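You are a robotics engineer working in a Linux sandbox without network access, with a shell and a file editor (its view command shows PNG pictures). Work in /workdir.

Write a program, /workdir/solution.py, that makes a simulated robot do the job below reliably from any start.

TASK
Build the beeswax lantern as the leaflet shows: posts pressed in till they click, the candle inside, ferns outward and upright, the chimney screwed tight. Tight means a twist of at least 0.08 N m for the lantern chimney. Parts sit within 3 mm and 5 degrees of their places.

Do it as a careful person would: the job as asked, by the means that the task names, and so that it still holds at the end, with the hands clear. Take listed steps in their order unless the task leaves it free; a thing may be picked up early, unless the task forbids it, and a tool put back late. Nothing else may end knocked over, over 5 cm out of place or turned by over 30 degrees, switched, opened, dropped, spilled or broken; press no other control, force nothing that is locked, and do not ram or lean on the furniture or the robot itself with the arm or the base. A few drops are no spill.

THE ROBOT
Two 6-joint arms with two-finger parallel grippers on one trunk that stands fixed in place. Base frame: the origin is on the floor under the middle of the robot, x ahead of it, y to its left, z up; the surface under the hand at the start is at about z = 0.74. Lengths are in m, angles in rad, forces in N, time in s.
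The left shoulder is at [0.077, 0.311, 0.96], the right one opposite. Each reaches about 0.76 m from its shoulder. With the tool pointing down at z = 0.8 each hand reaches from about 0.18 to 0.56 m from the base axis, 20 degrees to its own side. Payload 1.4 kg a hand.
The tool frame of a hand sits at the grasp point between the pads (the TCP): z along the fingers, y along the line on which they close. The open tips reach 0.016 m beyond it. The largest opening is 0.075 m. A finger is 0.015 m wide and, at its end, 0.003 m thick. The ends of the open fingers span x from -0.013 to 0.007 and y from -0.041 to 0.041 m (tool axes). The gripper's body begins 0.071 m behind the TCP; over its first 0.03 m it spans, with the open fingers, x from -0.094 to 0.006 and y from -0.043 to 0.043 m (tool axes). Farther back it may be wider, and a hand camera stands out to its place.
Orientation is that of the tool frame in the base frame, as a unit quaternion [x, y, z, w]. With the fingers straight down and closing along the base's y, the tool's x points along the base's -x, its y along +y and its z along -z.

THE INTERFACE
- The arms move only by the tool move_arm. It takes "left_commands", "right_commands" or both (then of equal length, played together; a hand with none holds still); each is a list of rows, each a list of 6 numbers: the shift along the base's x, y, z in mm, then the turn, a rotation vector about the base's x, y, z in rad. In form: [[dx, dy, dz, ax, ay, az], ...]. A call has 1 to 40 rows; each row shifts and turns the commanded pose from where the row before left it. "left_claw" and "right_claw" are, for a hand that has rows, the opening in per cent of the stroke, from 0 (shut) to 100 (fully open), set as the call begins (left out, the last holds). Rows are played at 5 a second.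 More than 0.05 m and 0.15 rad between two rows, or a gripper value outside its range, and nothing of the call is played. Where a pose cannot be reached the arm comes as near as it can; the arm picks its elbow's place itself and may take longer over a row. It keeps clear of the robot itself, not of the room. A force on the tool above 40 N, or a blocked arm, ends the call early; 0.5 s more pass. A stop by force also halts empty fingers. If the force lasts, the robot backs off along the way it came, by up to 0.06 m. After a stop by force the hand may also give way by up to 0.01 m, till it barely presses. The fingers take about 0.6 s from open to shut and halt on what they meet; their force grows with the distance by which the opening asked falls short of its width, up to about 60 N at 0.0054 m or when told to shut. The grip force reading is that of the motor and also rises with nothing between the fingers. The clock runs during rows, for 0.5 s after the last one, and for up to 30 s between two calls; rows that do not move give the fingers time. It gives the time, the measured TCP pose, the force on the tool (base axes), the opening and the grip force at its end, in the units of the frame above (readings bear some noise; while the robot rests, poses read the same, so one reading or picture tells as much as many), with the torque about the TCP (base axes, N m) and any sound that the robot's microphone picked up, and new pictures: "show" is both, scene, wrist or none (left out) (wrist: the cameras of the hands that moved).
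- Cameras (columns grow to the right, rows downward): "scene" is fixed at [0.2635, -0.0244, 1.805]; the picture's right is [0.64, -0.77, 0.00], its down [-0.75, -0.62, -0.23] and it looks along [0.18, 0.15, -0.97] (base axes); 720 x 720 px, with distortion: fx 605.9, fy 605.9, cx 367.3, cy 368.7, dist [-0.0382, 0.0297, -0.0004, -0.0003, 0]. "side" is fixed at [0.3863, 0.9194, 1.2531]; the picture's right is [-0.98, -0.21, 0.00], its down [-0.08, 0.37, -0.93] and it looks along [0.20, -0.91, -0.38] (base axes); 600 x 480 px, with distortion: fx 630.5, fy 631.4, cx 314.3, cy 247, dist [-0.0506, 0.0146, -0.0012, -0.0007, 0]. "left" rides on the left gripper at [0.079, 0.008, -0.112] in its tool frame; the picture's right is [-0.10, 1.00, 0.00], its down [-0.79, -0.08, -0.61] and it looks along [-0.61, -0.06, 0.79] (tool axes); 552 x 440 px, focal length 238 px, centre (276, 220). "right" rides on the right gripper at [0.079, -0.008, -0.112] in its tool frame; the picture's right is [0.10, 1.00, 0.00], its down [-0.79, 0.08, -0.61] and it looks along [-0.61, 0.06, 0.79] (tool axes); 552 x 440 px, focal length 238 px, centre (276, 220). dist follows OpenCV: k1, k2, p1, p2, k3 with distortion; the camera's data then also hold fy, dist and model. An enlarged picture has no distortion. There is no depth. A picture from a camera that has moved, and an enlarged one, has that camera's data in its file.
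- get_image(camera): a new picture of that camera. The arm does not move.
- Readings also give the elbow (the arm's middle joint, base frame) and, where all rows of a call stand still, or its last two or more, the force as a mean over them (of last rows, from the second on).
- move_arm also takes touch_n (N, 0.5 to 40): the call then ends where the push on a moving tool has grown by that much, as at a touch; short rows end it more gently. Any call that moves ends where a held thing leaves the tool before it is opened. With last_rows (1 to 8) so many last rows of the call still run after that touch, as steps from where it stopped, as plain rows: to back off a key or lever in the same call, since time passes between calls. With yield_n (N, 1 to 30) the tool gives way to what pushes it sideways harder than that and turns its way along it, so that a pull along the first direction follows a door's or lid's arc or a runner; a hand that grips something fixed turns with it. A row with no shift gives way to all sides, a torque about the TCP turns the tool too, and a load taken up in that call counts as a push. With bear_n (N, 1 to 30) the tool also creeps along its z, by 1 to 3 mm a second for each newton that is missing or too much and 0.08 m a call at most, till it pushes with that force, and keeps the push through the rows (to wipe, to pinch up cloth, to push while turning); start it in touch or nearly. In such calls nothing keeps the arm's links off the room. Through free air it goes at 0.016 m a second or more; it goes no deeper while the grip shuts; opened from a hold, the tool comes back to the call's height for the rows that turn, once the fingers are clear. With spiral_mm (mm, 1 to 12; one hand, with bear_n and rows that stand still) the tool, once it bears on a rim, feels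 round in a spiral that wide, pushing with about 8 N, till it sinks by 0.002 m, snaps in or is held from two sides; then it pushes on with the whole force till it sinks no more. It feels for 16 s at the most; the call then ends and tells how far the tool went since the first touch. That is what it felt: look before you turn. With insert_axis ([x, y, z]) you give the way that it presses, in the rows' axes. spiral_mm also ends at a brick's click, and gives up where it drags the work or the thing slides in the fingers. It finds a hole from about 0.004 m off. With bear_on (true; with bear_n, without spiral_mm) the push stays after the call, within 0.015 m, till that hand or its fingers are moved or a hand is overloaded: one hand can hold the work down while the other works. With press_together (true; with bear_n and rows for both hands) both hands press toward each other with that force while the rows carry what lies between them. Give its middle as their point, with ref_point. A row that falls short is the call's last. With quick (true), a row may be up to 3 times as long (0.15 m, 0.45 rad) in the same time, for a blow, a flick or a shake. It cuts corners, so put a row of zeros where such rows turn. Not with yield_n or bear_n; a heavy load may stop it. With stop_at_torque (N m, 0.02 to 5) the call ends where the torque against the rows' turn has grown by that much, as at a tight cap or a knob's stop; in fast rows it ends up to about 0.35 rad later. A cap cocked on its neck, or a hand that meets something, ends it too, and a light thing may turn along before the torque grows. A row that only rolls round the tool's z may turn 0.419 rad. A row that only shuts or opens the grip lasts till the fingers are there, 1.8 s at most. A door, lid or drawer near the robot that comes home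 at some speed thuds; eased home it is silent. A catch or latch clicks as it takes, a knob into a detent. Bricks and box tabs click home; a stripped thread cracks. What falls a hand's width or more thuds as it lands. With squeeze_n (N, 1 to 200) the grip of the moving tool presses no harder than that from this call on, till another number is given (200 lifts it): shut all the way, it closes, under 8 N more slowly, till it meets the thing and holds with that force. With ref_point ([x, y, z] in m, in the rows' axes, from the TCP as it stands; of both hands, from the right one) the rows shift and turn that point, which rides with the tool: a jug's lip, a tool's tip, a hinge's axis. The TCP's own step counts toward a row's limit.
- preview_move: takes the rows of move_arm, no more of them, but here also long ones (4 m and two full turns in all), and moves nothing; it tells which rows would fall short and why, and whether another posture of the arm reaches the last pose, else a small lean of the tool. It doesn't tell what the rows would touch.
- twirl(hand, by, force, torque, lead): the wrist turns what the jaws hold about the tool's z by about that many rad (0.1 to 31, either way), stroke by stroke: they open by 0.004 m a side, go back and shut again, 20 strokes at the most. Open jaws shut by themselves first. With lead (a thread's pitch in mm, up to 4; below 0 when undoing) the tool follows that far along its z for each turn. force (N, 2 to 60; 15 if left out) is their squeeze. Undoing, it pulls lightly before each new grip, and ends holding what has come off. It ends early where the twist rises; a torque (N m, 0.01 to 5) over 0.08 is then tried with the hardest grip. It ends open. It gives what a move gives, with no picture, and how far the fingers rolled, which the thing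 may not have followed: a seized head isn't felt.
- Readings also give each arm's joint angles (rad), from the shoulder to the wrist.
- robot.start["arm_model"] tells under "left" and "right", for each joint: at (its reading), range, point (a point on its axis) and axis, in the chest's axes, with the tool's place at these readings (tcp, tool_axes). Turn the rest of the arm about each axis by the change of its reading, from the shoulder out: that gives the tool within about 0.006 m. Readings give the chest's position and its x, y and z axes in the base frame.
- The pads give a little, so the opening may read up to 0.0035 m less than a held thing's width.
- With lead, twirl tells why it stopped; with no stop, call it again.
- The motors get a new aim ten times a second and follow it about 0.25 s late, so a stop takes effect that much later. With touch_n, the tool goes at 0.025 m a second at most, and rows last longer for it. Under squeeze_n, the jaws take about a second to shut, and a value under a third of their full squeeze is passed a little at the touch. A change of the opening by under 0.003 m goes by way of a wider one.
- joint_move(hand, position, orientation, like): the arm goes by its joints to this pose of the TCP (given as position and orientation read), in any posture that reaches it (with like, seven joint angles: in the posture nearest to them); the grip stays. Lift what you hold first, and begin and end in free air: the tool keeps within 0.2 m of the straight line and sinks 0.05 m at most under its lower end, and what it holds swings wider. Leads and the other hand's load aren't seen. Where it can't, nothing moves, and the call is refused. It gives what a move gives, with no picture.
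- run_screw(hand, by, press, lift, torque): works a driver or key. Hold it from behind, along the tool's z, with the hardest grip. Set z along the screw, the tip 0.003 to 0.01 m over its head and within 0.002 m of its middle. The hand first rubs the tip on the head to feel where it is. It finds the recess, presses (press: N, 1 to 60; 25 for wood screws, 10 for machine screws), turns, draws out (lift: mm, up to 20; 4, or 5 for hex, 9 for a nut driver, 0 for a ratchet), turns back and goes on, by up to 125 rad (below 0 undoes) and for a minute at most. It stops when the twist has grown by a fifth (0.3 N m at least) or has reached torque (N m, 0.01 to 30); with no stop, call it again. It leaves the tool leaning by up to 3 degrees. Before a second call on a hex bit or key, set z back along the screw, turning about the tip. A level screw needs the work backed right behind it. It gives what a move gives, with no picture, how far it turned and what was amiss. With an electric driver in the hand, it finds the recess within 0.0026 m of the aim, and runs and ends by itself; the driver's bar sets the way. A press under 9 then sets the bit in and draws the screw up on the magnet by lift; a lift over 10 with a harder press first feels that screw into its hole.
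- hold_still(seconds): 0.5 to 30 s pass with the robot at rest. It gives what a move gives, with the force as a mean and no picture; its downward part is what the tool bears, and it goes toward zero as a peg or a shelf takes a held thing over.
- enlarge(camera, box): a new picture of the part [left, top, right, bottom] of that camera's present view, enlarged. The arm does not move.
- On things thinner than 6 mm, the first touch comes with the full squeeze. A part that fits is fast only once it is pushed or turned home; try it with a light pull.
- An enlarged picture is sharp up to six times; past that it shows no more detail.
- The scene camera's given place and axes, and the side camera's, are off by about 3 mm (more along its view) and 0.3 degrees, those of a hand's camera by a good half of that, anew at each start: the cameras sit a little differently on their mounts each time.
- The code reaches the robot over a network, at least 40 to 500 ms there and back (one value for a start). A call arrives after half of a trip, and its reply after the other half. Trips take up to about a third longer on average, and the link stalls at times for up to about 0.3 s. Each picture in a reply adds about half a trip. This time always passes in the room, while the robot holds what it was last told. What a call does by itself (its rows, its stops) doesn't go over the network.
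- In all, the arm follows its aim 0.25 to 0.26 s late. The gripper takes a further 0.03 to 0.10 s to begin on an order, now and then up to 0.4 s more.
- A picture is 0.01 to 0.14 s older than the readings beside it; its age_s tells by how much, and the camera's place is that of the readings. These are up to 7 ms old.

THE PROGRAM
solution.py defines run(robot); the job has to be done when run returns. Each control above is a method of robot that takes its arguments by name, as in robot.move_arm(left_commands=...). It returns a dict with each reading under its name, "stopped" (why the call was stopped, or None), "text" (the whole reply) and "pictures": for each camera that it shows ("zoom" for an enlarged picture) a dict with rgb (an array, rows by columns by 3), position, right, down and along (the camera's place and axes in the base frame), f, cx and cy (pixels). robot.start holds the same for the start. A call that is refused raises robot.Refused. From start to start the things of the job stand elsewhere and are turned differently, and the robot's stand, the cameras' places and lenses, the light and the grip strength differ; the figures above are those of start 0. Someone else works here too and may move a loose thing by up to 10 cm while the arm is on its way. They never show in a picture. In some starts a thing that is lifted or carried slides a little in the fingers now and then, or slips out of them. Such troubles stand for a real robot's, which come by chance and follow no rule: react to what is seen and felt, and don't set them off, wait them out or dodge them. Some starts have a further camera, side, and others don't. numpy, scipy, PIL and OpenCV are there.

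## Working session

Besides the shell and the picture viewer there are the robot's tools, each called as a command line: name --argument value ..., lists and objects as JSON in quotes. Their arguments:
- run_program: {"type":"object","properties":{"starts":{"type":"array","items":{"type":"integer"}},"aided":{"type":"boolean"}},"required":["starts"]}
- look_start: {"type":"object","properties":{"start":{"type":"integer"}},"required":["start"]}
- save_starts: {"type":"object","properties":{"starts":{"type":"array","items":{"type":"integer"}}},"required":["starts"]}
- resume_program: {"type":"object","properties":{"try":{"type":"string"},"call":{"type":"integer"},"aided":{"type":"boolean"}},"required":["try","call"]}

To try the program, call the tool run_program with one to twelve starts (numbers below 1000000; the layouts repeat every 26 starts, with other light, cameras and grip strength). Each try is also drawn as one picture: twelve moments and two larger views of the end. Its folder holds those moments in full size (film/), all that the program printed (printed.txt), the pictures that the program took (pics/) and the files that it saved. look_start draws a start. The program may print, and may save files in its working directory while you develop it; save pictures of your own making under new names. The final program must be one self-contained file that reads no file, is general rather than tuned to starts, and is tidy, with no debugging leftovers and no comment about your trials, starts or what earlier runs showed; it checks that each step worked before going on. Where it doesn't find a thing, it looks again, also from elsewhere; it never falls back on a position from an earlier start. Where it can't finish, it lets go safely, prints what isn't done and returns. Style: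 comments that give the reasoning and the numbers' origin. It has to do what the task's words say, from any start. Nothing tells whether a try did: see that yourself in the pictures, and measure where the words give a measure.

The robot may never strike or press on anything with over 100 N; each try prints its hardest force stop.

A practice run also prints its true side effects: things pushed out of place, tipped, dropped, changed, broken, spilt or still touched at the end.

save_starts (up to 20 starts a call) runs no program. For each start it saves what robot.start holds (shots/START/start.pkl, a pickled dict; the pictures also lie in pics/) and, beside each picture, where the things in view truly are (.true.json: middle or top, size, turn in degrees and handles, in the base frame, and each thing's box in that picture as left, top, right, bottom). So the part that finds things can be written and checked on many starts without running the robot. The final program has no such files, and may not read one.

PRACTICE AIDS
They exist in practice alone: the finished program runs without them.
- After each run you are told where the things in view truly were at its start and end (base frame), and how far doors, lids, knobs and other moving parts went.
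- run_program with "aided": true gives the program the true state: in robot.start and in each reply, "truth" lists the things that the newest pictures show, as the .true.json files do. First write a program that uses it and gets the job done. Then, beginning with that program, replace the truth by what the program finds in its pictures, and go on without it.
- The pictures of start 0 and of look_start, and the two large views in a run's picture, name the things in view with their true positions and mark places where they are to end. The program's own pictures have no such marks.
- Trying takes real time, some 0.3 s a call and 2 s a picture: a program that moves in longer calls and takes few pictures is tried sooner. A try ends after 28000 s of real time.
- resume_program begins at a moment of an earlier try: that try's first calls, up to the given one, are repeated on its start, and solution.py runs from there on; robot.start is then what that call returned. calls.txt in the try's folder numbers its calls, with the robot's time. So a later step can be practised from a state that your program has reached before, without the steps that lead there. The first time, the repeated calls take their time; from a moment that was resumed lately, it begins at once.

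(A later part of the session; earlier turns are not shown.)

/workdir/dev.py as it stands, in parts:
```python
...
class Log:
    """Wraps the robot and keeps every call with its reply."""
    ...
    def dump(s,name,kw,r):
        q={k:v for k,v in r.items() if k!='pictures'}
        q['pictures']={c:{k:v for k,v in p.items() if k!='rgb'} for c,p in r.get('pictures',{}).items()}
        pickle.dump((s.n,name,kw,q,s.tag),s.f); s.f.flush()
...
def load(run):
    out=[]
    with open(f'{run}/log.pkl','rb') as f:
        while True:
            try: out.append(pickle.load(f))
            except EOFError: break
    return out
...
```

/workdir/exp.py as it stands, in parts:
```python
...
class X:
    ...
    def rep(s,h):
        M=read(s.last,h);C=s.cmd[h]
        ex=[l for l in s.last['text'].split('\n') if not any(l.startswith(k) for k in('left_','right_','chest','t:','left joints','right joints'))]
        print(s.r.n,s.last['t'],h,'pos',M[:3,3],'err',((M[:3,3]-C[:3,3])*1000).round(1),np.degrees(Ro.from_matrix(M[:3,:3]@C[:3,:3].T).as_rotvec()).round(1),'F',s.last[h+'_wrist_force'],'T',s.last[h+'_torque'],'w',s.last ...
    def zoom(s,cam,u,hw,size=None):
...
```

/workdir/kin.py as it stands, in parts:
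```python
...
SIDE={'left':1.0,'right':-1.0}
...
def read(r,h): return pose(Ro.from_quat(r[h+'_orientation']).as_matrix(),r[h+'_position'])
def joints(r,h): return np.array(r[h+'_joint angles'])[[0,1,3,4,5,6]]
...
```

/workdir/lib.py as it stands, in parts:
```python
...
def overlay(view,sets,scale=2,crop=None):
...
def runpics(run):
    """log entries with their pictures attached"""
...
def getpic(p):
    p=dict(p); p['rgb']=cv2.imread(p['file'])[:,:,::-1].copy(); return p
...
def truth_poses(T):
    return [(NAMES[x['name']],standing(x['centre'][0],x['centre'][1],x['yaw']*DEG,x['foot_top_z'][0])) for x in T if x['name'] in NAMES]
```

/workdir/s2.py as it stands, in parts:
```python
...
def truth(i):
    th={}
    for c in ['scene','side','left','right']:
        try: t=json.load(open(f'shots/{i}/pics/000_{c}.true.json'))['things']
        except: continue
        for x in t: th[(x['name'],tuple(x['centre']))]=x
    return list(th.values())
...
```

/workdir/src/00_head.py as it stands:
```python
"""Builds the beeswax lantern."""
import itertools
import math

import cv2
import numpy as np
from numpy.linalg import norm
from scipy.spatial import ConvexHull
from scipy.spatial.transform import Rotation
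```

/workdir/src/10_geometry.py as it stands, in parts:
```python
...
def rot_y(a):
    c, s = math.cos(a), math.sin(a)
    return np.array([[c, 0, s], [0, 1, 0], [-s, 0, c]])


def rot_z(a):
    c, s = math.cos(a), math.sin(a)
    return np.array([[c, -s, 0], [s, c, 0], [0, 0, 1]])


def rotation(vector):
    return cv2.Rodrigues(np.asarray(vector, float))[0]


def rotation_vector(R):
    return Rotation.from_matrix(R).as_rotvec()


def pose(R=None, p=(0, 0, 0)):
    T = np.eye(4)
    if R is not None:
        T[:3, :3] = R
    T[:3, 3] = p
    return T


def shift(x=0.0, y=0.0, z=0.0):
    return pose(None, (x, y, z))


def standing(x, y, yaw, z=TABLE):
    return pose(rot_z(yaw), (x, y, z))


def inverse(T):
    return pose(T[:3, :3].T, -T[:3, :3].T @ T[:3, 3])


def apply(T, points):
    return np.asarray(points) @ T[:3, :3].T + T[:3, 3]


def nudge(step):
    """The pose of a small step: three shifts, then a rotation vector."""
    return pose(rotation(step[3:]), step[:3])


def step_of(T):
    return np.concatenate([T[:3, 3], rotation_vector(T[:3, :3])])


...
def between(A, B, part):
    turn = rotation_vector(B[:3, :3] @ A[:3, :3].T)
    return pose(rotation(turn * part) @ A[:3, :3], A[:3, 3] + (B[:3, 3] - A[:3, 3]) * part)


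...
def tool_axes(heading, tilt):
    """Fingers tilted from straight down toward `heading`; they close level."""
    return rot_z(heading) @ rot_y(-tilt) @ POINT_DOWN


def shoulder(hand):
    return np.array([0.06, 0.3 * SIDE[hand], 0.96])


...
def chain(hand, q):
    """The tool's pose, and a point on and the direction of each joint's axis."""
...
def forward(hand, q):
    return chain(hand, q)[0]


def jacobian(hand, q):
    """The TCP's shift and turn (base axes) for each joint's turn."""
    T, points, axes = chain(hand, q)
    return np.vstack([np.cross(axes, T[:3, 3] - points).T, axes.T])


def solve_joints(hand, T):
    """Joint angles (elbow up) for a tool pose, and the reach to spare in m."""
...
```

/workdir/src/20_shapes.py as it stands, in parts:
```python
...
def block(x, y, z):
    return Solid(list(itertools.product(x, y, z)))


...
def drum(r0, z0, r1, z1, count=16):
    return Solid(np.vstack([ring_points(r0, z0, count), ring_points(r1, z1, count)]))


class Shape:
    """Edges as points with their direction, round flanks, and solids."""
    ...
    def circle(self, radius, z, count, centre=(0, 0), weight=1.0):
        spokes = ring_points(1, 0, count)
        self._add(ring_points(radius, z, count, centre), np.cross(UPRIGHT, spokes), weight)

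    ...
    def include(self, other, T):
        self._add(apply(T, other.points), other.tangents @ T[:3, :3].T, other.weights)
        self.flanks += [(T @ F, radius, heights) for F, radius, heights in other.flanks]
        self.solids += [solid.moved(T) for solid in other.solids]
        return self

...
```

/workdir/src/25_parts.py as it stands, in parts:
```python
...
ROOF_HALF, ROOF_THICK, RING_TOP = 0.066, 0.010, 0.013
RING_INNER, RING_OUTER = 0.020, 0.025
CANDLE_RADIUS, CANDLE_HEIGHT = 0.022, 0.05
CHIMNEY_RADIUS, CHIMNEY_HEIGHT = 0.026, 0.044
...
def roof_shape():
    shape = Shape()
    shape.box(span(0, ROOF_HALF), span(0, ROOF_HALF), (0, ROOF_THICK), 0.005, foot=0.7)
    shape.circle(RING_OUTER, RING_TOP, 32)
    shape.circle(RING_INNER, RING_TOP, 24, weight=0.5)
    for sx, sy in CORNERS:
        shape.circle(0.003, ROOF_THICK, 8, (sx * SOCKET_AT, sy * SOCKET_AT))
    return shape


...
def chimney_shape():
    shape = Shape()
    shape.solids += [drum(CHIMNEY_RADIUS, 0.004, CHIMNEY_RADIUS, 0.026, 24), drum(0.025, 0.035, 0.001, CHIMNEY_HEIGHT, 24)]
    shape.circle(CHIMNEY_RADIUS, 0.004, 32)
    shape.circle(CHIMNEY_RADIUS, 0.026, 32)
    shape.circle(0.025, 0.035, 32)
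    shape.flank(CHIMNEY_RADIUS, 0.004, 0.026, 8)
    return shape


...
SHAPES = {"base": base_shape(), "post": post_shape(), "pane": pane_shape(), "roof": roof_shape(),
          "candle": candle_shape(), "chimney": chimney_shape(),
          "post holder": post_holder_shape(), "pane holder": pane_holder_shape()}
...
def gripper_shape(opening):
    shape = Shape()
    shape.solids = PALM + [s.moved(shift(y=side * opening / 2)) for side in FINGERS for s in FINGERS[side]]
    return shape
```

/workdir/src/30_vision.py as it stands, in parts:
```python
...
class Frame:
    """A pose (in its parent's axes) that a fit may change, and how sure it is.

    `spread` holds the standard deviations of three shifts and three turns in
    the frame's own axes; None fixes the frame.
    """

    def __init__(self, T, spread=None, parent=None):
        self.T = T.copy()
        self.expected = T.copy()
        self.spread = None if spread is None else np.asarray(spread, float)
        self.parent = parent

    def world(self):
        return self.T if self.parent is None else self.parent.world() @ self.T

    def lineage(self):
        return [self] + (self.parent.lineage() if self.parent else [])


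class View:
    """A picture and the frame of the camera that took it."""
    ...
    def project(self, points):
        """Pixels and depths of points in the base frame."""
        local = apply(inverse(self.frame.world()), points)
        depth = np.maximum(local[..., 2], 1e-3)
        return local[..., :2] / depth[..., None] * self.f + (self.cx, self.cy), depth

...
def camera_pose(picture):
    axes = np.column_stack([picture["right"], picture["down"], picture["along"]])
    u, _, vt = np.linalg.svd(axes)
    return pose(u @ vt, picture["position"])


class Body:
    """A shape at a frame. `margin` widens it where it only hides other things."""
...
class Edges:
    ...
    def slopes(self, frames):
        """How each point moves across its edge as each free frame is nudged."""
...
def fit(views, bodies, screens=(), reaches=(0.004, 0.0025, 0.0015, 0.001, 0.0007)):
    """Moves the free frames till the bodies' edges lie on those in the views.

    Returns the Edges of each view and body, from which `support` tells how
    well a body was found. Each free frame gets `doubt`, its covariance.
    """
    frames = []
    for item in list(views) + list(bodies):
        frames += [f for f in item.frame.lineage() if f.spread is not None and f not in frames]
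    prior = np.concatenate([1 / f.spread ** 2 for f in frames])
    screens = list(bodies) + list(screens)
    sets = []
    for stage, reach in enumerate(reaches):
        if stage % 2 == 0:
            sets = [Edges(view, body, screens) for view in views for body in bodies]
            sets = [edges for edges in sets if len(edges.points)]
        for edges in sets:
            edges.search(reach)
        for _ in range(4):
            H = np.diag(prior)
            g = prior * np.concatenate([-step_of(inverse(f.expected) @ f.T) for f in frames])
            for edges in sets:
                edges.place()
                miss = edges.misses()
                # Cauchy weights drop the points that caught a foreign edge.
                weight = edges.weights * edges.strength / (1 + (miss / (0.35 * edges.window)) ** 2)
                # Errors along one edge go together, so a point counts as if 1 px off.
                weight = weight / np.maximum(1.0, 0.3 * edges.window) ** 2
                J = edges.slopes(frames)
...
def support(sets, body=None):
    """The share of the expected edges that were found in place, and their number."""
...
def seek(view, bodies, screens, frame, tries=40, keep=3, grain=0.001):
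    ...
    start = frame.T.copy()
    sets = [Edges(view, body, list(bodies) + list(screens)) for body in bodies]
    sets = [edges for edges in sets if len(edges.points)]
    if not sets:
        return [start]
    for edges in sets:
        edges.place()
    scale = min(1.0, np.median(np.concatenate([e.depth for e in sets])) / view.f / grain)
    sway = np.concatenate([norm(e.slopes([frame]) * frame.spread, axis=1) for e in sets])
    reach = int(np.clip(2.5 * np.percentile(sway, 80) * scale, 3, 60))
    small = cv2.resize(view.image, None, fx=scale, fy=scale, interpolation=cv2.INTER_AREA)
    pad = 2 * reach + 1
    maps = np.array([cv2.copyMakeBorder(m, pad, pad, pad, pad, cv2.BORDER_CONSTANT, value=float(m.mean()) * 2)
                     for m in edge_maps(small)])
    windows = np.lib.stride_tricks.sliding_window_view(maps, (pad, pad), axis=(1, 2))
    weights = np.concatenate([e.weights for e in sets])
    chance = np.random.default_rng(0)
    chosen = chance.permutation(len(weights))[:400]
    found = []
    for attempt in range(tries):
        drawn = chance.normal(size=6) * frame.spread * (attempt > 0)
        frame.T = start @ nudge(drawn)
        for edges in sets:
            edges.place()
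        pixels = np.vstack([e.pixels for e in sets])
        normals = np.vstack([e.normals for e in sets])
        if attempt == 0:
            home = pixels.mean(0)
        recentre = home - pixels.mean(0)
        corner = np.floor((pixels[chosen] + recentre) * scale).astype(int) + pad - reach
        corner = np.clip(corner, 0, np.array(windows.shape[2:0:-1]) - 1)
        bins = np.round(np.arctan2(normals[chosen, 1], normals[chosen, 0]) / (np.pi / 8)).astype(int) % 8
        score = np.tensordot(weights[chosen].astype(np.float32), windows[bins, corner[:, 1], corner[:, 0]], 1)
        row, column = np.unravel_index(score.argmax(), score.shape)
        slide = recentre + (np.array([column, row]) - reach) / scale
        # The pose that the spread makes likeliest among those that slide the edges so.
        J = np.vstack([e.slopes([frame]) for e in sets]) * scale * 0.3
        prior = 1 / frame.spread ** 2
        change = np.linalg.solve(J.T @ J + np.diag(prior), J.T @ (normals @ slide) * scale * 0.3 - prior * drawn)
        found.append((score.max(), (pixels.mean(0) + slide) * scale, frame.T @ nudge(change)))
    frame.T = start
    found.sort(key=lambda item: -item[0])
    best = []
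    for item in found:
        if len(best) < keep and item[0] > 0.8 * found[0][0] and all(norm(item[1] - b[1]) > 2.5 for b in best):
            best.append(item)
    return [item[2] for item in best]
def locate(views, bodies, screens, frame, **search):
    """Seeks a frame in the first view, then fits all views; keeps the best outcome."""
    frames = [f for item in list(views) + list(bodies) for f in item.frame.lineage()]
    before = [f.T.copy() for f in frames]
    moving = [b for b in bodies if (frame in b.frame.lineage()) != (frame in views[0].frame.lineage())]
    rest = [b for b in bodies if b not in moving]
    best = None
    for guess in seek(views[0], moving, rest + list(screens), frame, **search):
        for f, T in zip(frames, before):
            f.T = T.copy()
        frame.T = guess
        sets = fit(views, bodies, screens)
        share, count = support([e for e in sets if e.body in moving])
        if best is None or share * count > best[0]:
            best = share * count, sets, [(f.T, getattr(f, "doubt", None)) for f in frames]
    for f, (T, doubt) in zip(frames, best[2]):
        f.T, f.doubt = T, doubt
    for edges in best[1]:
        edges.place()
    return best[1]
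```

```bash
cd /workdir; python3 - <<'E'
import re
s=open('src/25_parts.py').read()
s=s.replace('RING_INNER, RING_OUTER = 0.020, 0.025','RING_INNER, RING_OUTER = 0.0205, 0.027')
s=s.replace('''    shape.circle(RING_INNER, RING_TOP, 24, weight=0.5)
''','''    shape.circle(RING_INNER, ROOF_THICK + 0.001, 24, weight=0.5)
''').replace("shape.circle(0.003, ROOF_THICK","shape.circle(0.0033, ROOF_THICK")
s=s.replace('''[drum(CHIMNEY_RADIUS, 0.004, CHIMNEY_RADIUS, 0.026, 24), drum''','''[drum(CHIMNEY_RADIUS, 0.007, CHIMNEY_RADIUS, 0.023, 24), drum''')
s=s.replace("CHIMNEY_RADIUS, 0.004, 32","CHIMNEY_RADIUS, 0.007, 32").replace("CHIMNEY_RADIUS, 0.026, 32","CHIMNEY_RADIUS, 0.023, 32").replace("CHIMNEY_RADIUS, 0.004, 0.026, 8","CHIMNEY_RADIUS, 0.007, 0.023, 8")
open('src/25_parts.py','w').write(s)
E
cat > t3.py <<'E'
from lib import *
import kin,s2,sys
def world(TP):
    d=dict(TP)
    ph=Shape().include(SHAPES['post holder'],np.eye(4))
    for k in range(4): ph.include(SHAPES['post'],shift((k-1.5)*0.048,0,0.008))
    ra=Shape().include(SHAPES['pane holder'],np.eye(4))
    for k in range(4): ra.include(SHAPES['pane'],shift(0,(k-1.5)*0.04,0.006))
    sp=[.0004,.0004,.00005,.00005,.00005,.006]
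    return [Body(s,Frame(d[n],sp)) for n,s in (('base',SHAPES['base']),('post holder',ph),('pane holder',ra),('roof',SHAPES['roof']),('candle',SHAPES['candle']),('chimney',SHAPES['chimney']))]
if __name__=='__main__':
 out={}
 for st in (11,18,25):
    L=runpics(f'runs/006_start{st}'); B=world(truth_poses(s2.truth(st)))
    Z=[getpic(e[3]['pictures']['zoom']) for e in L if e[1]=='enlarge']
    cam=Frame(camera_pose(Z[0]),[.004]*3+[.005]*3); V=[View(z,cam) for z in Z[1:]]
    S=locate(V,B,[],cam); print(st,support(S),[(step_of(inverse(b.frame.expected)@b.frame.T)*1000)[[0,1,5]].round(1) for b in B])
    for b in B: b.frame.spread=None
    rows=[];mounts={}
    for k,e in enumerate(L):
        if e[1]=='get_image':
            h=e[2]['camera']; r=L[k-1][3]; p=getpic(e[3]['pictures'][h])
            Tr=kin.read(r,h); mount=inverse(Tr)@camera_pose(p); mounts.setdefault(h,[]).append(step_of(mount))
            C=camera_pose(p)
            hand=Frame(Tr,[.006]*3+[.05]*3); cam=Frame(mount,None,hand)
            V=[View(p,cam)]
            S=locate(V,B,[Body(gripper_shape(0.075),hand,0.002)],hand,grain=0.0015)
            rows.append(dict(h=h,q=kin.joints(r,h),C=C,Ct=cam.world(),Tr=Tr,Tt=hand.T,doubt=hand.doubt,sup=support(S),r=r,n=e[0]))
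    for h in mounts: print(h,np.mean(mounts[h],0),np.std(mounts[h],0))
    print(np.round([r['sup'][0] for r in rows],2))
    out[st]=rows
 pickle.dump(out,open('v/cal.pkl','wb'))
E
python3 t3.py
```

```text
11 (np.float64(0.7786968445791187), np.float64(1793.5)) [array([0.4, 0.1, 7.1]), array([-0.4, -0.2,  0.6]), array([ 0.8, -0.3,  2.5]), array([0.1, 0.3, 7.3]), array([0., 0., 0.]), array([ 0.3, -0.2, -0. ])]
left [ 0.0791  0.0077 -0.1123 -0.496  -0.5471  1.602 ] [0.0003 0.0002 0.0002 0.0013 0.001  0.0009]
right [ 0.0784 -0.0085 -0.1125 -0.5334 -0.4838  1.4163] [0.0009 0.0007 0.0003 0.0008 0.0011 0.0007]
[0.63 0.77 0.8  0.8  0.8  0.79 0.79 0.6  0.79 0.89 0.77 0.67 0.53 0.6  0.57 0.61 0.73 0.75 0.78 0.81 0.66 0.85 0.87 0.85 0.75 0.74 0.79 0.78 0.78 0.85 0.73 0.86 0.73
 0.81 0.78 0.76 0.76 0.79 0.66 0.79 0.62 0.79 0.63 0.83 0.69 0.68 0.69 0.61 0.67 0.77 0.78 0.65 0.83 0.72 0.69 0.69 0.7  0.67 0.62 0.59 0.73 0.45 0.56 0.59 0.69 0.63
 0.67 0.45 0.8  0.65 0.65 0.66 0.66 0.7  0.75 0.78 0.68 0.61 0.64 0.57]
18 (np.float64(0.8185875026723088), np.float64(3329.6)) [array([ 0.1, -0.1,  5.3]), array([ 0.2, -0.4,  5.6]), array([ 0.3, -0.1, -0.3]), array([ 0.6, -0.2,  1.9]), array([-0.1, -0.1,  0. ]), array([ 0.1, -0.2,  0. ])]
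left [ 0.079   0.0077 -0.1123 -0.4954 -0.5465  1.6015] [0.0002 0.0002 0.0002 0.0011 0.0014 0.001 ]
right [ 0.0783 -0.0076 -0.1123 -0.5335 -0.4826  1.4158] [0.0005 0.0009 0.0003 0.0014 0.001  0.001 ]
[0.6  0.77 0.83 0.69 0.62 0.79 0.79 0.6  0.81 0.77 0.71 0.76 0.6  0.75 0.75 0.75 0.75 0.81 0.72 0.8  0.8  0.75 0.78 0.78 0.75 0.76 0.55 0.84 0.75 0.79 0.81 0.82 0.79
 0.86 0.68 0.78 0.65 0.84 0.83 0.85 0.74 0.64 0.75 0.8  0.61 0.63 0.53 0.67 0.8  0.8  0.77 0.83 0.47 0.87 0.73 0.87 0.55 0.44 0.84 0.67 0.66 0.72 0.73 0.72 0.82 0.75
 0.62 0.82 0.87 0.56 0.83 0.5  0.87 0.54 0.65 0.62 0.74 0.86 0.87 0.7 ]
25 (np.float64(0.7967773393915704), np.float64(2397.9)) [array([-0.1,  0.2,  6.1]), array([-0.4, -0.1, -0.5]), array([ 0.3,  0.2, -5.4]), array([ 0.1,  0.1, -3.7]), array([0.2, 0. , 0. ]), array([-0.1, -0.2, -0. ])]
left [ 0.079   0.0077 -0.1123 -0.4961 -0.5464  1.6017] [0.0002 0.0003 0.0002 0.0012 0.001  0.001 ]
right [ 0.0788 -0.0069 -0.1124 -0.534  -0.4829  1.4157] [0.0009 0.0005 0.0004 0.0012 0.0012 0.0009]
[0.84 0.86 0.63 0.75 0.87 0.8  0.66 0.67 0.76 0.92 0.74 0.87 0.55 0.62 0.84 0.85 0.85 0.73 0.81 0.8  0.83 0.9  0.88 0.88 0.84 0.86 0.53 0.77 0.88 0.91 0.92 0.81 0.76
 0.72 0.86 0.77 0.88 0.67 0.65 0.68 0.78 0.82 0.71 0.79 0.78 0.69 0.67 0.65 0.78 0.52 0.83 0.63 0.81 0.89 0.87 0.88 0.83 0.59 0.76 0.78 0.85 0.74 0.74 0.73 0.83 0.73
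 0.77 0.84 0.84 0.79 0.79 0.8  0.82 0.78 0.87 0.86 0.71 0.76 0.79 0.79]
```

```bash
cd /workdir; cat > t4.py <<'E'
from lib import *
import kin
D=pickle.load(open('v/cal.pkl','rb'))
MOUNT={'left':nudge(np.array([0.079,0.0077,-0.1123,-0.4958,-0.5467,1.6017])),'right':nudge(np.array([0.079,-0.0077,-0.1123,-0.5336,-0.4831,1.4159]))}
def grav(h,q):
    T,P,A=chain(h,q)
    ms=[(1.2,(P[1]+P[2])/2,2),(1.2,(P[2]+P[3])/2,3),(0.45,P[4],4),(0.4,P[4],5),(0.7,apply(T,[-0.04,0,-0.11]),6)]
    return np.array([sum(np.cross(c-P[j],[0,0,-9.81*m])@A[j] for m,c,k in ms if k>j) for j in range(6)])
for st in D:
  for h in SIDE:
    R=[r for r in D[st] if r['h']==h]
    Y=[];X=[];W=[];qp=None
    for r in R:
        Tr=r['C']@inverse(MOUNT[h]); Tt=r['Ct']@inverse(MOUNT[h]); q=solve_joints(h,Tr)[0]
        y=step_of(inverse(Tr)@Tt); J=jacobian(h,q); Rt=Tr[:3,:3].T; J=np.vstack([Rt@J[:3],Rt@J[3:]])
        g=grav(h,q)
        sg=np.sign(q-qp) if qp is not None else np.zeros(6); 
        if qp is not None and abs(q-qp).max()<0.05: sg=np.ones(6)*(-1 if first else 1); first=False
        else: first=True
        qp=q
        p=Tr[:3,3]-shoulder(h); K=np.array([[0,-p[2],p[1]],[p[2],0,-p[0]],[-p[1],p[0],0]])
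        Bs=np.block([[Rt,-Rt@K],[np.zeros((3,3)),Rt]])
        X.append(dict(off=J,mount=np.eye(6),grav=(J*g)[:,1:5],back=J*sg,base=Bs,scale=J*(q-[0,.6,1.4,1,1.57,0]),sin=np.c_[J*np.sin(q),J*np.cos(q)],sgr=(J*np.tanh(g/0.1))[:,3:5])); Y.append(y)
        W.append(np.linalg.cholesky(np.linalg.inv(r['doubt']+np.diag([3e-4]*3+[1e-3]*3)**2)).T)
    Y=np.array(Y)
    print(st,h,'raw mean',(Y.mean(0)*1000).round(1),'sd',(Y.std(0)*1000).round(1))
    for keys in (['off','mount'],['off','mount','base'],['off','mount','grav'],['off','mount','grav','back'],['off','mount','grav','back','base'],['off','mount','grav','back','scale'],['off','mount','grav','back','sgr']):
        A=np.array([np.hstack([x[k] for k in keys]) for x in X]); w=np.ones(len(R))
        for it in range(5):
            H=sum(wi*(Wi@a).T@(Wi@a) for a,Wi,wi in zip(A,W,w))+np.eye(A.shape[2])/0.05**2
            c=np.linalg.solve(H,sum(wi*(Wi@a).T@(Wi@y) for a,Wi,y,wi in zip(A,W,Y,w)))
            res=Y-A@c; m=np.array([norm(Wi@e) for Wi,e in zip(W,res)]); w=1/(1+(m/np.median(m)/1.5)**4)
        print('   ',keys[2:],'med chi %.1f'%np.median(m),(1.48*np.median(abs(res),0)*1000).round(1))
        if keys[2:]==['grav','back']: print('       ',(c*1000).round(1))
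E
python3 t4.py
```

```text
11 left raw mean [ 1.   1.   3.3  0.4 33.8  6.8] sd [ 2.4  3.7  2.3 25.8 12.2 15.1]
    [] med chi 12.7 [2.4 3.4 2.9 7.7 6.5 4.7]
    ['base'] med chi 5.4 [1.2 1.4 1.  3.5 4.  4.5]
    ['grav'] med chi 11.8 [2.4 3.5 1.9 8.2 8.7 4.8]
    ['grav', 'back'] med chi 9.4 [1.6 2.2 2.1 7.1 8.1 4. ]
        [-12.1  32.4 -77.7  48.  -10.3  -8.6  -1.6  -1.3   3.2   0.1   4.6   8.7  -0.6   7.4   0.6 -28.1  -4.9  -0.    0.1  -0.7  -3.2  -1.9]
    ['grav', 'back', 'base'] med chi 2.1 [0.7 0.5 0.7 2.3 3.5 0.8]
    ['grav', 'back', 'scale'] med chi 8.5 [1.5 1.7 1.9 4.8 7.2 7. ]
    ['grav', 'back', 'sgr'] med chi 9.3 [1.5 2.2 2.1 7.3 8.9 3.9]
11 right raw mean [  1.7   1.   -0.7 -23.7  -1.9 -47.5] sd [ 2.8  2.3  2.3 12.9 23.7  4.9]
    [] med chi 6.9 [2.  1.7 1.7 7.7 4.6 4.1]
    ['base'] med chi 5.0 [1.  1.3 1.1 4.6 4.6 3.6]
    ['grav'] med chi 6.2 [1.6 1.3 1.8 4.9 5.8 3.6]
    ['grav', 'back'] med chi 4.6 [1.4 1.3 1.7 4.3 5.7 2.3]
        [ -8.3 -21.3  33.  -15.2 -35.1 -27.4   0.5  -0.1  -1.5  -0.2  -1.  -27.4   1.2  -2.8   9.9   9.8  -2.1  -0.3  -0.2  -0.1  -1.1  -0.3]
    ['grav', 'back', 'base'] med chi 2.9 [1.1 0.9 1.3 3.6 3.1 1.4]
    ['grav', 'back', 'scale'] med chi 4.4 [1.5 1.2 1.9 4.7 5.8 1.6]
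    ['grav', 'back', 'sgr'] med chi 4.7 [1.4 1.3 1.6 4.6 5.4 2.3]
18 left raw mean [ -0.   -1.6  -2.8   7.3 -16.8 -24. ] sd [ 1.4  1.8  1.8 19.1  7.4  6.7]
    [] med chi 8.0 [ 1.3  2.5  1.6 10.6  4.1  3.8]
    ['base'] med chi 4.3 [0.7 1.2 0.7 3.6 3.1 3. ]
    ['grav'] med chi 6.1 [0.9 2.  1.2 7.3 4.5 4. ]
    ['grav', 'back'] med chi 5.8 [0.8 1.9 1.2 7.  3.9 3.5]
        [  2.9 -35.9  34.6 -35.1  -1.1  13.5  -0.3   0.2  -2.9   4.2  -1.1 -13.5   1.9  -0.7   5.9  20.5  -1.4  -0.1  -0.2   0.   -0.5   0.1]
    ['grav', 'back', 'base'] med chi 1.8 [0.3 0.5 0.5 2.1 1.6 1.2]
    ['grav', 'back', 'scale'] med chi 5.1 [0.7 1.3 1.3 6.5 4.2 1.8]
    ['grav', 'back', 'sgr'] med chi 5.7 [0.8 1.8 1.2 7.2 4.1 3.6]
18 right raw mean [  2.8  -2.    5.6 -15.   52.2  43.1] sd [ 4.8  5.8  4.4 36.5 31.  13.6]
    [] med chi 19.1 [ 4.1  3.4  2.4  8.1 11.3  6.2]
    ['base'] med chi 6.5 [1.2 1.5 2.  4.6 5.6 4.3]
    ['grav'] med chi 18.2 [ 4.   3.1  2.1  7.4 13.7  6.1]
    ['grav', 'back'] med chi 17.6 [ 3.8  2.9  2.1  6.9 12.2  5.8]
        [-31.3  38.   25.8  63.1 -33.9   6.3  -1.9   1.2   5.9  -3.   -2.4   6.3   0.2 -13.2  40.5  30.6  -3.5  -1.4  -0.5   1.6  -0.1  -0.7]
    ['grav', 'back', 'base'] med chi 3.0 [1.  0.8 0.9 3.2 4.1 2.4]
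    ['grav', 'back', 'scale'] med chi 17.5 [ 2.6  2.1  2.3  6.6 11.3 10.3]
    ['grav', 'back', 'sgr'] med chi 17.6 [ 3.7  3.1  2.2  6.6 11.3  5.7]
25 left raw mean [ -2.6  -3.2  -1.3  -5.5 -25.  -22.9] sd [ 2.2  2.8  2.9 26.4 11.5 10.2]
    [] med chi 12.1 [ 2.   3.6  3.8 10.6  4.6  4.1]
    ['base'] med chi 4.6 [0.7 1.2 0.7 3.2 3.  3.7]
    ['grav'] med chi 9.1 [1.7 2.4 2.3 7.8 5.7 4.8]
    ['grav', 'back'] med chi 9.5 [1.9 2.5 2.4 7.5 6.  4.7]
        [ 11.1 -46.8  32.3 -42.   13.3  16.7  -1.7  -1.   -0.4  -2.2  -2.9 -16.7   2.2   0.7   3.3  29.5  -0.9   0.3  -0.4  -0.3  -0.2  -0.1]
    ['grav', 'back', 'base'] med chi 1.7 [0.4 0.3 0.3 2.1 1.2 1.1]
    ['grav', 'back', 'scale'] med chi 7.7 [1.4 2.  2.3 8.6 5.  3.2]
    ['grav', 'back', 'sgr'] med chi 9.5 [2.  2.5 2.4 7.8 5.5 4.8]
25 right raw mean [ 0.4 -3.3  2.9 14.3  3.6  8.9] sd [ 2.3  2.2  2.1  6.2 12.9  3.4]
    [] med chi 5.8 [1.  1.3 1.2 4.2 4.8 3.5]
    ['base'] med chi 4.5 [0.7 1.  1.  2.3 2.6 3.7]
    ['grav'] med chi 5.8 [1.1 1.1 0.8 3.9 6.  4.2]
    ['grav', 'back'] med chi 4.0 [0.9 0.4 0.7 3.6 6.  2.1]
        [ -1.   -7.  -20.2  -0.5  16.    3.9  -1.1  -1.4   1.8   0.5  -0.1   3.9   0.9   4.5   1.8  10.4  -2.9  -0.9  -0.1   0.2  -0.4  -0.5]
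    ['grav', 'back', 'base'] med chi 2.0 [0.5 0.6 0.4 2.8 2.5 1.4]
    ['grav', 'back', 'scale'] med chi 4.1 [0.9 0.4 0.9 3.1 5.6 2.8]
    ['grav', 'back', 'sgr'] med chi 4.0 [0.9 0.4 0.7 3.6 5.9 2. ]
```

```bash
cd /workdir; cat > t5.py <<'E'
exec(open('t4.py').read().split('for st in D')[0])
from scipy.optimize import minimize
sets=[]
for st in D:
  for h in SIDE:
    R=[r for r in D[st] if r['h']==h]; Y=[];X=[];N=[];qp=None;Q=[]
    for r in R:
        Tr=r['C']@inverse(MOUNT[h]); Tt=r['Ct']@inverse(MOUNT[h]); q=solve_joints(h,Tr)[0]
        y=step_of(inverse(Tr)@Tt); J=jacobian(h,q); Rt=Tr[:3,:3].T; J=np.vstack([Rt@J[:3],Rt@J[3:]]); g=grav(h,q)
        sg=np.sign(q-qp) if qp is not None else np.zeros(6)
        if qp is not None and abs(q-qp).max()<0.05: sg=np.ones(6)*(-1 if first else 1); first=False
        else: first=True
        qp=q
        def about(c):
            p=Tr[:3,3]-c; K=np.array([[0,-p[2],p[1]],[p[2],0,-p[0]],[-p[1],p[0],0]]); return np.vstack([-Rt@K,Rt])
        sh=np.vstack([Rt,np.zeros((3,3))]); T,P,A=chain(h,q)
        loc=lambda j,M: M
        fr=[rot_z(-SIDE[h]*q[0])]; fr.append(fr[0]@rot_y(q[1])); fr.append(fr[1]@rot_y(q[2]-np.pi/2)); fr.append(fr[2]@rot_y(q[3]-np.pi/2))
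        f=dict(o1=J[:,:1],o234=J[:,1:4],o56=J[:,4:],mt=np.eye(6)[:,:3],mr=np.eye(6)[:,3:],bt=sh,br=about(np.array([0.42,0.1*SIDE[h],0.85])),
           g23=(J*g)[:,1:3],g45=(J*g)[:,3:5],g6=(J*g)[:,5:],b1=(J*sg)[:,:1],b234=(J*sg)[:,1:4],b5=(J*sg)[:,4:5],b6=(J*sg)[:,5:],
           scale=J*(q-[0,.6,1.4,1,1.57,0]),sgr=(J*np.tanh(g/0.05))[:,3:6],lt=np.hstack([sh@F for F in fr]),lr=np.hstack([about(P[j])@fr[j] for j in range(4)]),
           sin=np.c_[J*np.sin(q),J*np.cos(q)],sin2=np.c_[J*np.sin(2*q),J*np.cos(2*q)])
        if r['sup'][0]<0.6: continue
        X.append(f);Y.append(y);N.append(r['doubt']);Q.append(J)
    sets.append((X,np.concatenate(Y),N,Q))
keys=list(sets[0][0][0])
from scipy.linalg import block_diag,cho_factor,cho_solve
pre=[]
for X,y,N,Q in sets:
    Ks=[(lambda A:A@A.T)(np.vstack([x[k] for x in X])) for k in keys]
    Ks+=[block_diag(*N),block_diag(*[J[:,:1]@J[:,:1].T for J in Q]),block_diag(*[J[:,1:3]@J[:,1:3].T for J in Q]),block_diag(*[J[:,3:]@J[:,3:].T for J in Q])]
    pre.append((np.array(Ks),y))
names=keys+['meas','n1','n23','n456']
def nll(t):
    v=np.exp(2*t);f=0;g=np.zeros(len(t))
    for Ks,y in pre:
        K=np.tensordot(v,Ks,1)+1e-10*np.eye(len(y));c=cho_factor(K);Ki=cho_solve(c,np.eye(len(y)));a=Ki@y
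        f+=0.5*y@a+np.log(np.diag(c[0])).sum(); g+=v*np.tensordot(Ks,Ki-np.outer(a,a),2)
    return f,g
t0=np.log([0.005]*len(keys)+[1,.001,.001,.001]);o=minimize(nll,t0,jac=True,method='L-BFGS-B')
print(o.fun,{k:round(float(np.exp(t))*1000,2) for k,t in zip(names,o.x)})
v=np.exp(2*o.x)
for (Ks,y),(X,_,_,_) in zip(pre,sets):
    K=np.tensordot(v,Ks,1);a=np.linalg.solve(K,y)
    print({k:(v[i]*np.vstack([x[k] for x in X]).T@a*1000).round(1).tolist() for i,k in enumerate(keys) if k in('g23','g45','g6','b1','b5','b6','mt','mr','sgr','o234')})
    # one-step-ahead errors
    Lc=np.linalg.cholesky(K);e=[]
    for k in range(0,len(y),6):
        e.append(y[k:k+6]-(K[k:k+6,:k]@np.linalg.solve(K[:k,:k],y[:k]) if k else 0))
    e=np.array(e);print('   ahead mm',(norm(e[:,:3],axis=1)*1000).round(1)[[0,1,2,3,4,6,8,12,16,20,24,28]],'late',np.median(norm(e[10:,:3],axis=1)*1000).round(1),np.median(norm(e[10:,3:],axis=1)/DEG).round(2))
E
python3 t5.py
```

```text
-7296.47357119273 {'o1': 2.17, 'o234': 21.58, 'o56': 28.16, 'mt': 1.53, 'mr': 0.93, 'bt': 6.67, 'br': 11.13, 'g23': 0.78, 'g45': 4.17, 'g6': 5.0, 'b1': 2.34, 'b234': 0.33, 'b5': 0.85, 'b6': 0.71, 'scale': 0.16, 'sgr': 1.58, 'lt': 0.01, 'lr': 1.32, 'sin': 0.21, 'sin2': 0.57, 'meas': 3641.94, 'n1': 0.58, 'n23': 0.01, 'n456': 0.92}
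{'o234': [6.0, 8.0, 32.5], 'mt': [-2.8, -0.8, 0.9], 'mr': [-0.7, 0.2, 0.0], 'g23': [0.5, 0.4], 'g45': [5.5, 1.8], 'g6': [0.0], 'b1': [-2.3], 'b5': [-1.0], 'b6': [0.9], 'sgr': [1.8, 2.0, 0.1]}
   ahead mm [6.2 6.8 4.8 2.4 3.2 0.8 1.6 6.2 3.  0.8 2.6 1.3] late 1.8 0.29
{'o234': [-0.8, 8.4, -14.0], 'mt': [0.0, 0.8, -1.3], 'mr': [0.5, 0.2, -0.1], 'g23': [0.7, 0.5], 'g45': [3.8, 1.7], 'g6': [0.0], 'b1': [-2.4], 'b5': [-0.9], 'b6': [-0.3], 'sgr': [-0.0, 1.7, 0.0]}
   ahead mm [5.  4.2 7.8 0.8 2.7 1.6 0.3 0.3 1.6 3.9 3.2 0.3] late 1.7 0.32
{'o234': [5.3, 7.2, -30.8], 'mt': [0.2, 0.4, -1.8], 'mr': [1.7, 0.1, -0.0], 'g23': [0.6, 0.1], 'g45': [2.0, 2.7], 'g6': [-0.0], 'b1': [-2.3], 'b5': [-0.8], 'b6': [-0.7], 'sgr': [0.2, 1.2, -0.0]}
   ahead mm [4.  2.  2.1 1.3 3.  1.3 1.2 1.2 0.5 1.8 1.1 0.6] late 1.0 0.2
{'o234': [5.2, 8.9, 60.2], 'mt': [-2.9, -0.9, 1.6], 'mr': [0.9, 0.1, 0.1], 'g23': [1.1, 0.1], 'g45': [4.1, -2.3], 'g6': [0.0], 'b1': [-2.1], 'b5': [-0.3], 'b6': [-0.5], 'sgr': [-0.3, 1.2, 0.0]}
   ahead mm [11.6  4.9  1.6  3.2  5.3  2.2  6.1  7.8  1.8  0.7  1.1  4.3] late 1.6 0.32
{'o234': [12.6, -1.1, -37.6], 'mt': [-1.7, -0.5, 0.1], 'mr': [-0.4, 0.2, -0.0], 'g23': [0.5, 0.3], 'g45': [1.4, 2.4], 'g6': [0.0], 'b1': [-2.2], 'b5': [-0.8], 'b6': [-0.5], 'sgr': [-0.3, 1.3, 0.0]}
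   ahead mm [6.1 4.3 4.7 6.7 4.3 3.8 1.9 3.8 1.5 0.7 0.8 0.5] late 1.0 0.16
{'o234': [1.2, 5.9, 2.2], 'mt': [-1.4, -1.7, 1.7], 'mr': [-0.2, -0.1, 0.0], 'g23': [0.7, 0.3], 'g45': [2.6, 0.4], 'g6': [-0.0], 'b1': [-2.6], 'b5': [-0.8], 'b6': [-0.4], 'sgr': [0.5, 1.7, -0.0]}
   ahead mm [6.1 2.9 2.8 1.2 0.5 0.9 1.1 1.  0.4 2.1 0.8 0.6] late 0.9 0.16
```

```bash
cd /workdir
python3 - <<'E'
s=open('/workdir/src/30_vision.py').read()
s=s.replace('''    `spread` holds the standard deviations of three shifts and three turns in
    the frame's own axes; None fixes the frame.
''','''    `spread` holds the standard deviations of three shifts and three turns in
    the frame's own axes, or their covariance; None fixes the frame.
''')
s=s.replace('''        self.spread = None if spread is None else np.asarray(spread, float)
''','''        self.spread = np.diag(np.square(spread)) if np.ndim(spread) == 1 else spread
        self.doubt = self.spread
''')
s=s.replace("prior = np.concatenate([1 / f.spread ** 2 for f in frames])","prior = block_diag(*[np.linalg.inv(f.spread) for f in frames])")
s=s.replace("H = np.diag(prior)\n            g = prior * np","H = prior\n            g = prior @ np")
s=s.replace("    sway = np.concatenate([norm(e.slopes([frame]) * frame.spread, axis=1) for e in sets])","    root = np.linalg.cholesky(frame.spread)\n    sway = np.concatenate([norm(e.slopes([frame]) @ root, axis=1) for e in sets])")
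s=s.replace("drawn = chance.normal(size=6) * frame.spread * (attempt > 0)","drawn = root @ chance.normal(size=6) * (attempt > 0)")
s=s.replace('''        prior = 1 / frame.spread ** 2
        change = np.linalg.solve(J.T @ J + np.diag(prior), J.T @ (normals @ slide) * scale * 0.3 - prior * drawn)''','''        prior = np.linalg.inv(frame.spread)
        change = np.linalg.solve(J.T @ J + prior, J.T @ (normals @ slide) * scale * 0.3 - prior @ drawn)''')
s=s.replace('getattr(f, "doubt", None)','f.doubt')
open('/workdir/src/30_vision.py','w').write(s)
s=open('/workdir/src/00_head.py').read()
s=s.replace("from scipy.spatial import ConvexHull","from scipy.linalg import block_diag\nfrom scipy.spatial import ConvexHull")
open('/workdir/src/00_head.py','w').write(s)
E
cat > src/40_hand.py <<'E'
# ---------------------------------------------------------------------------
# A hand: where it truly is, and how to move it finely
# ---------------------------------------------------------------------------
class Trouble(Exception):
    """A step did not work."""


class Calibration:
    """A Kalman filter on what sets the true hand apart from its readings.

    The state holds six joint offsets, the shift and tilt of the arm's foot,
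    four joints' give under their load, a shift at the tool, and a small rest
    that holds only near the present posture.
    """
    SPREAD = np.array([0.003, 0.008, 0.008, 0.035, 0.03, 0.03] + [0.007] * 3 + [0.011] * 3
                      + [0.0006, 0.0006, 0.003, 0.003] + [0.0015] * 3 + [0.0008] * 3 + [0.003] * 3)
    GIVE = np.array([0.0007, 0.0003, 0.003, 0.002])     # rad per N m at joints 2 to 5
    PLAY = np.array([0.0023, 0, 0, 0, 0.0008, 0.0005])  # joints whose weight does not take up their play

    def __init__(self, name):
        self.name = name
        self.state = np.zeros(len(self.SPREAD))
        self.state[12:16] = self.GIVE
        self.doubt = np.diag(self.SPREAD ** 2)
        self.slack = np.zeros(6)

    def terms(self, q):
        T, points, axes = chain(self.name, q)
        back = T[:3, :3].T
        J = block_diag(back, back) @ jacobian(self.name, q)
        masses = [(1.2, (points[1] + points[2]) / 2, 2), (1.2, (points[2] + points[3]) / 2, 3),
                  (0.85, points[4], 5), (0.7, apply(T, (-0.04, 0, -0.11)), 6)]
        load = [sum(np.cross(at - points[j], (0, 0, -9.81 * kg)) @ axes[j] for kg, at, joints in masses if joints > j)
                for j in range(1, 5)]
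        lever = np.cross(np.eye(3), T[:3, 3] - (0.42, 0.1 * SIDE[self.name], 0.85)).T
        foot = np.block([[back, back @ lever], [np.zeros((3, 3)), back]])
        return np.hstack([J, foot, J[:, 1:5] * load, np.eye(6)[:, :3], np.eye(6)]), J

    def slack_after(self, turn):
        return np.clip(self.slack - turn, -self.PLAY, self.PLAY)

    def moved(self, turn):
        """The joints turned: the play is taken up, and the local rest fades."""
        self.slack = self.slack_after(turn)
        stays = math.exp(-norm(turn) / 0.5)
        self.state[-6:] *= stays
        self.doubt[-6:] *= stays
        self.doubt[:, -6:] *= stays
        self.doubt[-6:, -6:] += np.diag(self.SPREAD[-6:] ** 2) * (1 - stays ** 2)

    def error(self, q, slack):
        X, J = self.terms(q)
        return X @ self.state + J @ slack

    def spread(self, q):
        X = self.terms(q)[0]
        return X @ self.doubt @ X.T

    def learn(self, q, error, doubt):
        """Takes over an error measured by a fit that began from this filter's own guess."""
        self.doubt[-6:, -6:] += np.diag(self.SPREAD[-6:] ** 2) * 0.2
        X = self.terms(q)[0]
        S = X @ self.doubt @ X.T
        gain = self.doubt @ X.T @ np.linalg.inv(S)
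        self.state += gain @ (error - self.error(q, self.slack))
        self.doubt -= gain @ (S - doubt) @ gain.T


class Hand:
    # Friction holds each joint this far (rad) behind its command.
    LAG = np.array([0.004, 0.011, 0.009, 0.006, 0.005, 0.005])

    def __init__(self, robot, name):
        self.robot, self.name = robot, name
        self.calibration = Calibration(name)
        self.q = None
        self.note(robot.start)
        self.command = self.read.copy()
        self.lag = {1: self.LAG.copy(), -1: -self.LAG}
        # The camera's place on the hand, as its data give it.
        self.mount = pose(rotation({"left": (-0.4958, -0.5467, 1.6017), "right": (-0.5336, -0.4831, 1.4159)}[name]),
                          (0.079, 0.0077 * SIDE[name], -0.1123))

    def note(self, reply):
        self.reply = reply
        self.opening = reply[self.name + "_gripper_width"]
        self.force = np.array(reply[self.name + "_wrist_force"])
        # The quaternion is rounded more coarsely than the joint angles.
        T = forward(self.name, np.array(reply[self.name + "_joint angles"])[[0, 1, 3, 4, 5, 6]])
        self.note_pose(pose(T[:3, :3], reply[self.name + "_position"]))

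    def note_pose(self, T):
        q = solve_joints(self.name, T)[0]
        if self.q is not None:
            self.calibration.moved(q - self.q)
        self.read, self.q = T, q

    def true(self):
        return self.read @ nudge(self.calibration.error(self.q, self.calibration.slack))

    def as_read(self, T):
        """What the readings will be when the hand is truly at T."""
        read = T
        for _ in range(2):
            q = solve_joints(self.name, read)[0]
            read = T @ inverse(nudge(self.calibration.error(q, self.calibration.slack_after(q - self.q))))
        return read

    def play(self, commands, claw=None, **options):
        """Plays commanded poses, one a row."""
        for first in range(0, len(commands), 40):
            poses = [self.command] + commands[first:first + 40]
            rows = [[*((B[:3, 3] - A[:3, 3]) * 1000), *rotation_vector(B[:3, :3] @ A[:3, :3].T)]
                    for A, B in zip(poses, poses[1:])]
            call = {self.name + "_commands": np.round(rows, 6).tolist(), **options}
            if claw is not None:
                call[self.name + "_claw"] = float(np.clip(claw / 0.075 * 100, 0, 100))
            self.note(self.robot.move_arm(**call))
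            self.command = poses[-1]
            if self.reply["stopped"]:
                return False
        return True

    def rows_to(self, start, end, speed=0.02, spin=0.1):
        distance, angle = gap(start, end)
        count = max(1, math.ceil(max(distance / speed, angle / spin)))
        return [between(start, end, (k + 1) / count) for k in range(count)]

    def go(self, T, speed=0.02, **options):
        """A straight move to a true pose."""
        return self.play(self.rows_to(self.command, self.as_read(T), speed), **options)

    def sweep(self, T, **options):
        """A move to a true pose with all joints turning evenly."""
        q0, q1 = solve_joints(self.name, self.command)[0], solve_joints(self.name, self.as_read(T))[0]
        count = max(2, math.ceil(abs((q1 - q0) * (1.6, 1.6, 1.6, 1.2, 1, 1)).max() / 0.09))
        return self.play([forward(self.name, q0 + (q1 - q0) * (k + 1) / count) for k in range(count)], **options)

    def wait(self, rows=2, **options):
        return self.play([self.command] * rows, **options)

    def creep(self, T, learn=True, **options):
        """A small move in which each joint's command leads by that joint's lag."""
        aim = solve_joints(self.name, self.as_read(T))[0]
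        before, old = self.q, solve_joints(self.name, self.command)[0]
        need = aim - before
        way = np.where(need > 0, 1, -1)
        lag = np.where(need > 0, self.lag[1], self.lag[-1])
        # A joint that sticks though it has its usual lead gets more.
        lag = way * np.maximum(way * lag * 0.9, way * (old - before))
        middle = (self.lag[1] + self.lag[-1]) / 2
        new = np.where(abs(need) > 0.0008, aim + lag, before + middle + (old - before - middle) * 0.7)
        end = forward(self.name, new)
        count = max(1, math.ceil(gap(self.read, forward(self.name, aim))[0] / 0.004))
        first = np.where(abs(need) > 0.0008, new - need * (1 - 1 / count), new)
        rows = [forward(self.name, first + (new - first) * k / max(count - 1, 1)) for k in range(count)]
        done = self.play(rows + [end], **options)
        if done and learn:
            for j in np.flatnonzero((self.q - before) * way > 0.0015):
                self.lag[way[j]][j] += 0.4 * (new[j] - self.q[j] - self.lag[way[j]][j])
        return done


E
cat > solution.py <<'E'
import sys; sys.path.insert(0,'/workdir')
from lib import *
sys.stdout=open('out.txt','w')
def extra(r): return [l for l in r['text'].split('\n') if not any(l.startswith(k) for k in('left_','right_','chest','t:','left joints','right joints'))]
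def rep(h,tag=''):
    print(h.robot.n,tag,'true',(h.true()[:3,3]*1000).round(1),'read-cmd',((h.read-h.command)[:3,3]*1000).round(1),((h.q-solve_joints(h.name,h.command)[0])*1000).round(),'F',h.force,'w',h.opening,h.reply[h.name+'_grip_force'],h.reply['stopped'] or '',extra(h.reply) or '',flush=True)
def look(h,bodies,centre,hw=130):
    r=h.robot; p=r.get_image(camera=h.name)['pictures'][h.name]
    h.note_pose(camera_pose(p)@inverse(h.mount))
    F=Frame(h.true(),h.calibration.spread(h.q)); cam=Frame(h.mount,None,F); V=[View(p,cam)]
    u=V[0].project(np.array(centre))[0]; u=np.clip(u,(hw,hw*.8),(552-hw,440-hw*.8))
    V.append(View(r.enlarge(camera=h.name,box=[int(u[0]-hw),int(u[1]-hw*.8),int(u[0]+hw),int(u[1]+hw*.8)])['pictures']['zoom'],cam))
    S=locate(V,bodies,[Body(gripper_shape(h.opening),F,0.002)],F)
    print('look',support(S),(step_of(inverse(F.expected)@F.T)*1000).round(1))
    h.calibration.learn(h.q,step_of(inverse(h.read)@F.T),F.doubt)
def run(robot):
    r=Log(robot); L,R=Hand(r,'left'),Hand(r,'right'); h=R
    B=standing(0.443,-0.037,44*DEG); base=Body(SHAPES['base'],Frame(B))
    G=pose(tool_axes(44*DEG,12*DEG),apply(B,[0,-0.046,0.026+0.010]))
    h.sweep(shift(z=0.08)@G,claw=0.062); h.wait(); rep(h); look(h,[base],B[:3,3])
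    rng=np.random.default_rng(0); T0=shift(z=0.06)@G
    for k in range(10):
        T=shift(*rng.normal(size=3)*0.003)@T0; o=[]
        for i in range(4):
            h.creep(T); o.append(((h.true()-T)[:3,3]*1000).round(1).tolist())
        print(o)
    print(h.lag)
    for k in range(12):
        T=shift(z=-0.002)@T; h.creep(T); print('desc',((h.true()-T)[:3,3]*1000).round(1),(rotation_vector(h.true()[:3,:3]@T[:3,:3].T)/DEG).round(2))
    print(r.preview_move(right_commands=[[0,0,1,0,0,0]]))
    T=shift(z=0.02)@G
    for i in range(3): h.creep(T)
    look(h,[base],B[:3,3])
    for i in range(2): h.creep(T)
    rep(h)
    h.go(shift(z=-0.025)@G,speed=0.003,touch_n=4); rep(h,'touch'); h.wait(3); rep(h,'wait')
    c=h.command; h.command=h.read.copy()
    h.wait(5,claw=0); rep(h,'shut'); r.get_image(camera='right')
    for k in range(4):
        h.play(h.rows_to(h.command,shift(z=0.015)@h.command,0.005)+[shift(z=0.015)@h.command]*2); rep(h,'lift')
    r.enlarge(camera='side',box=[300,200,500,360])
    h.play(h.rows_to(h.command,shift(x=-0.12)@h.command@pose(rot_z(0.7)),0.01)); rep(h,'carry')
    h.play(h.rows_to(h.command,shift(z=-0.06)@h.command,0.005)); rep(h,'down')
    h.wait(4,claw=0.062); rep(h,'open')
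    h.play(h.rows_to(h.command,shift(z=0.1)@h.command,0.01)); rep(h,'up')
E
```

```text
(no output)
```

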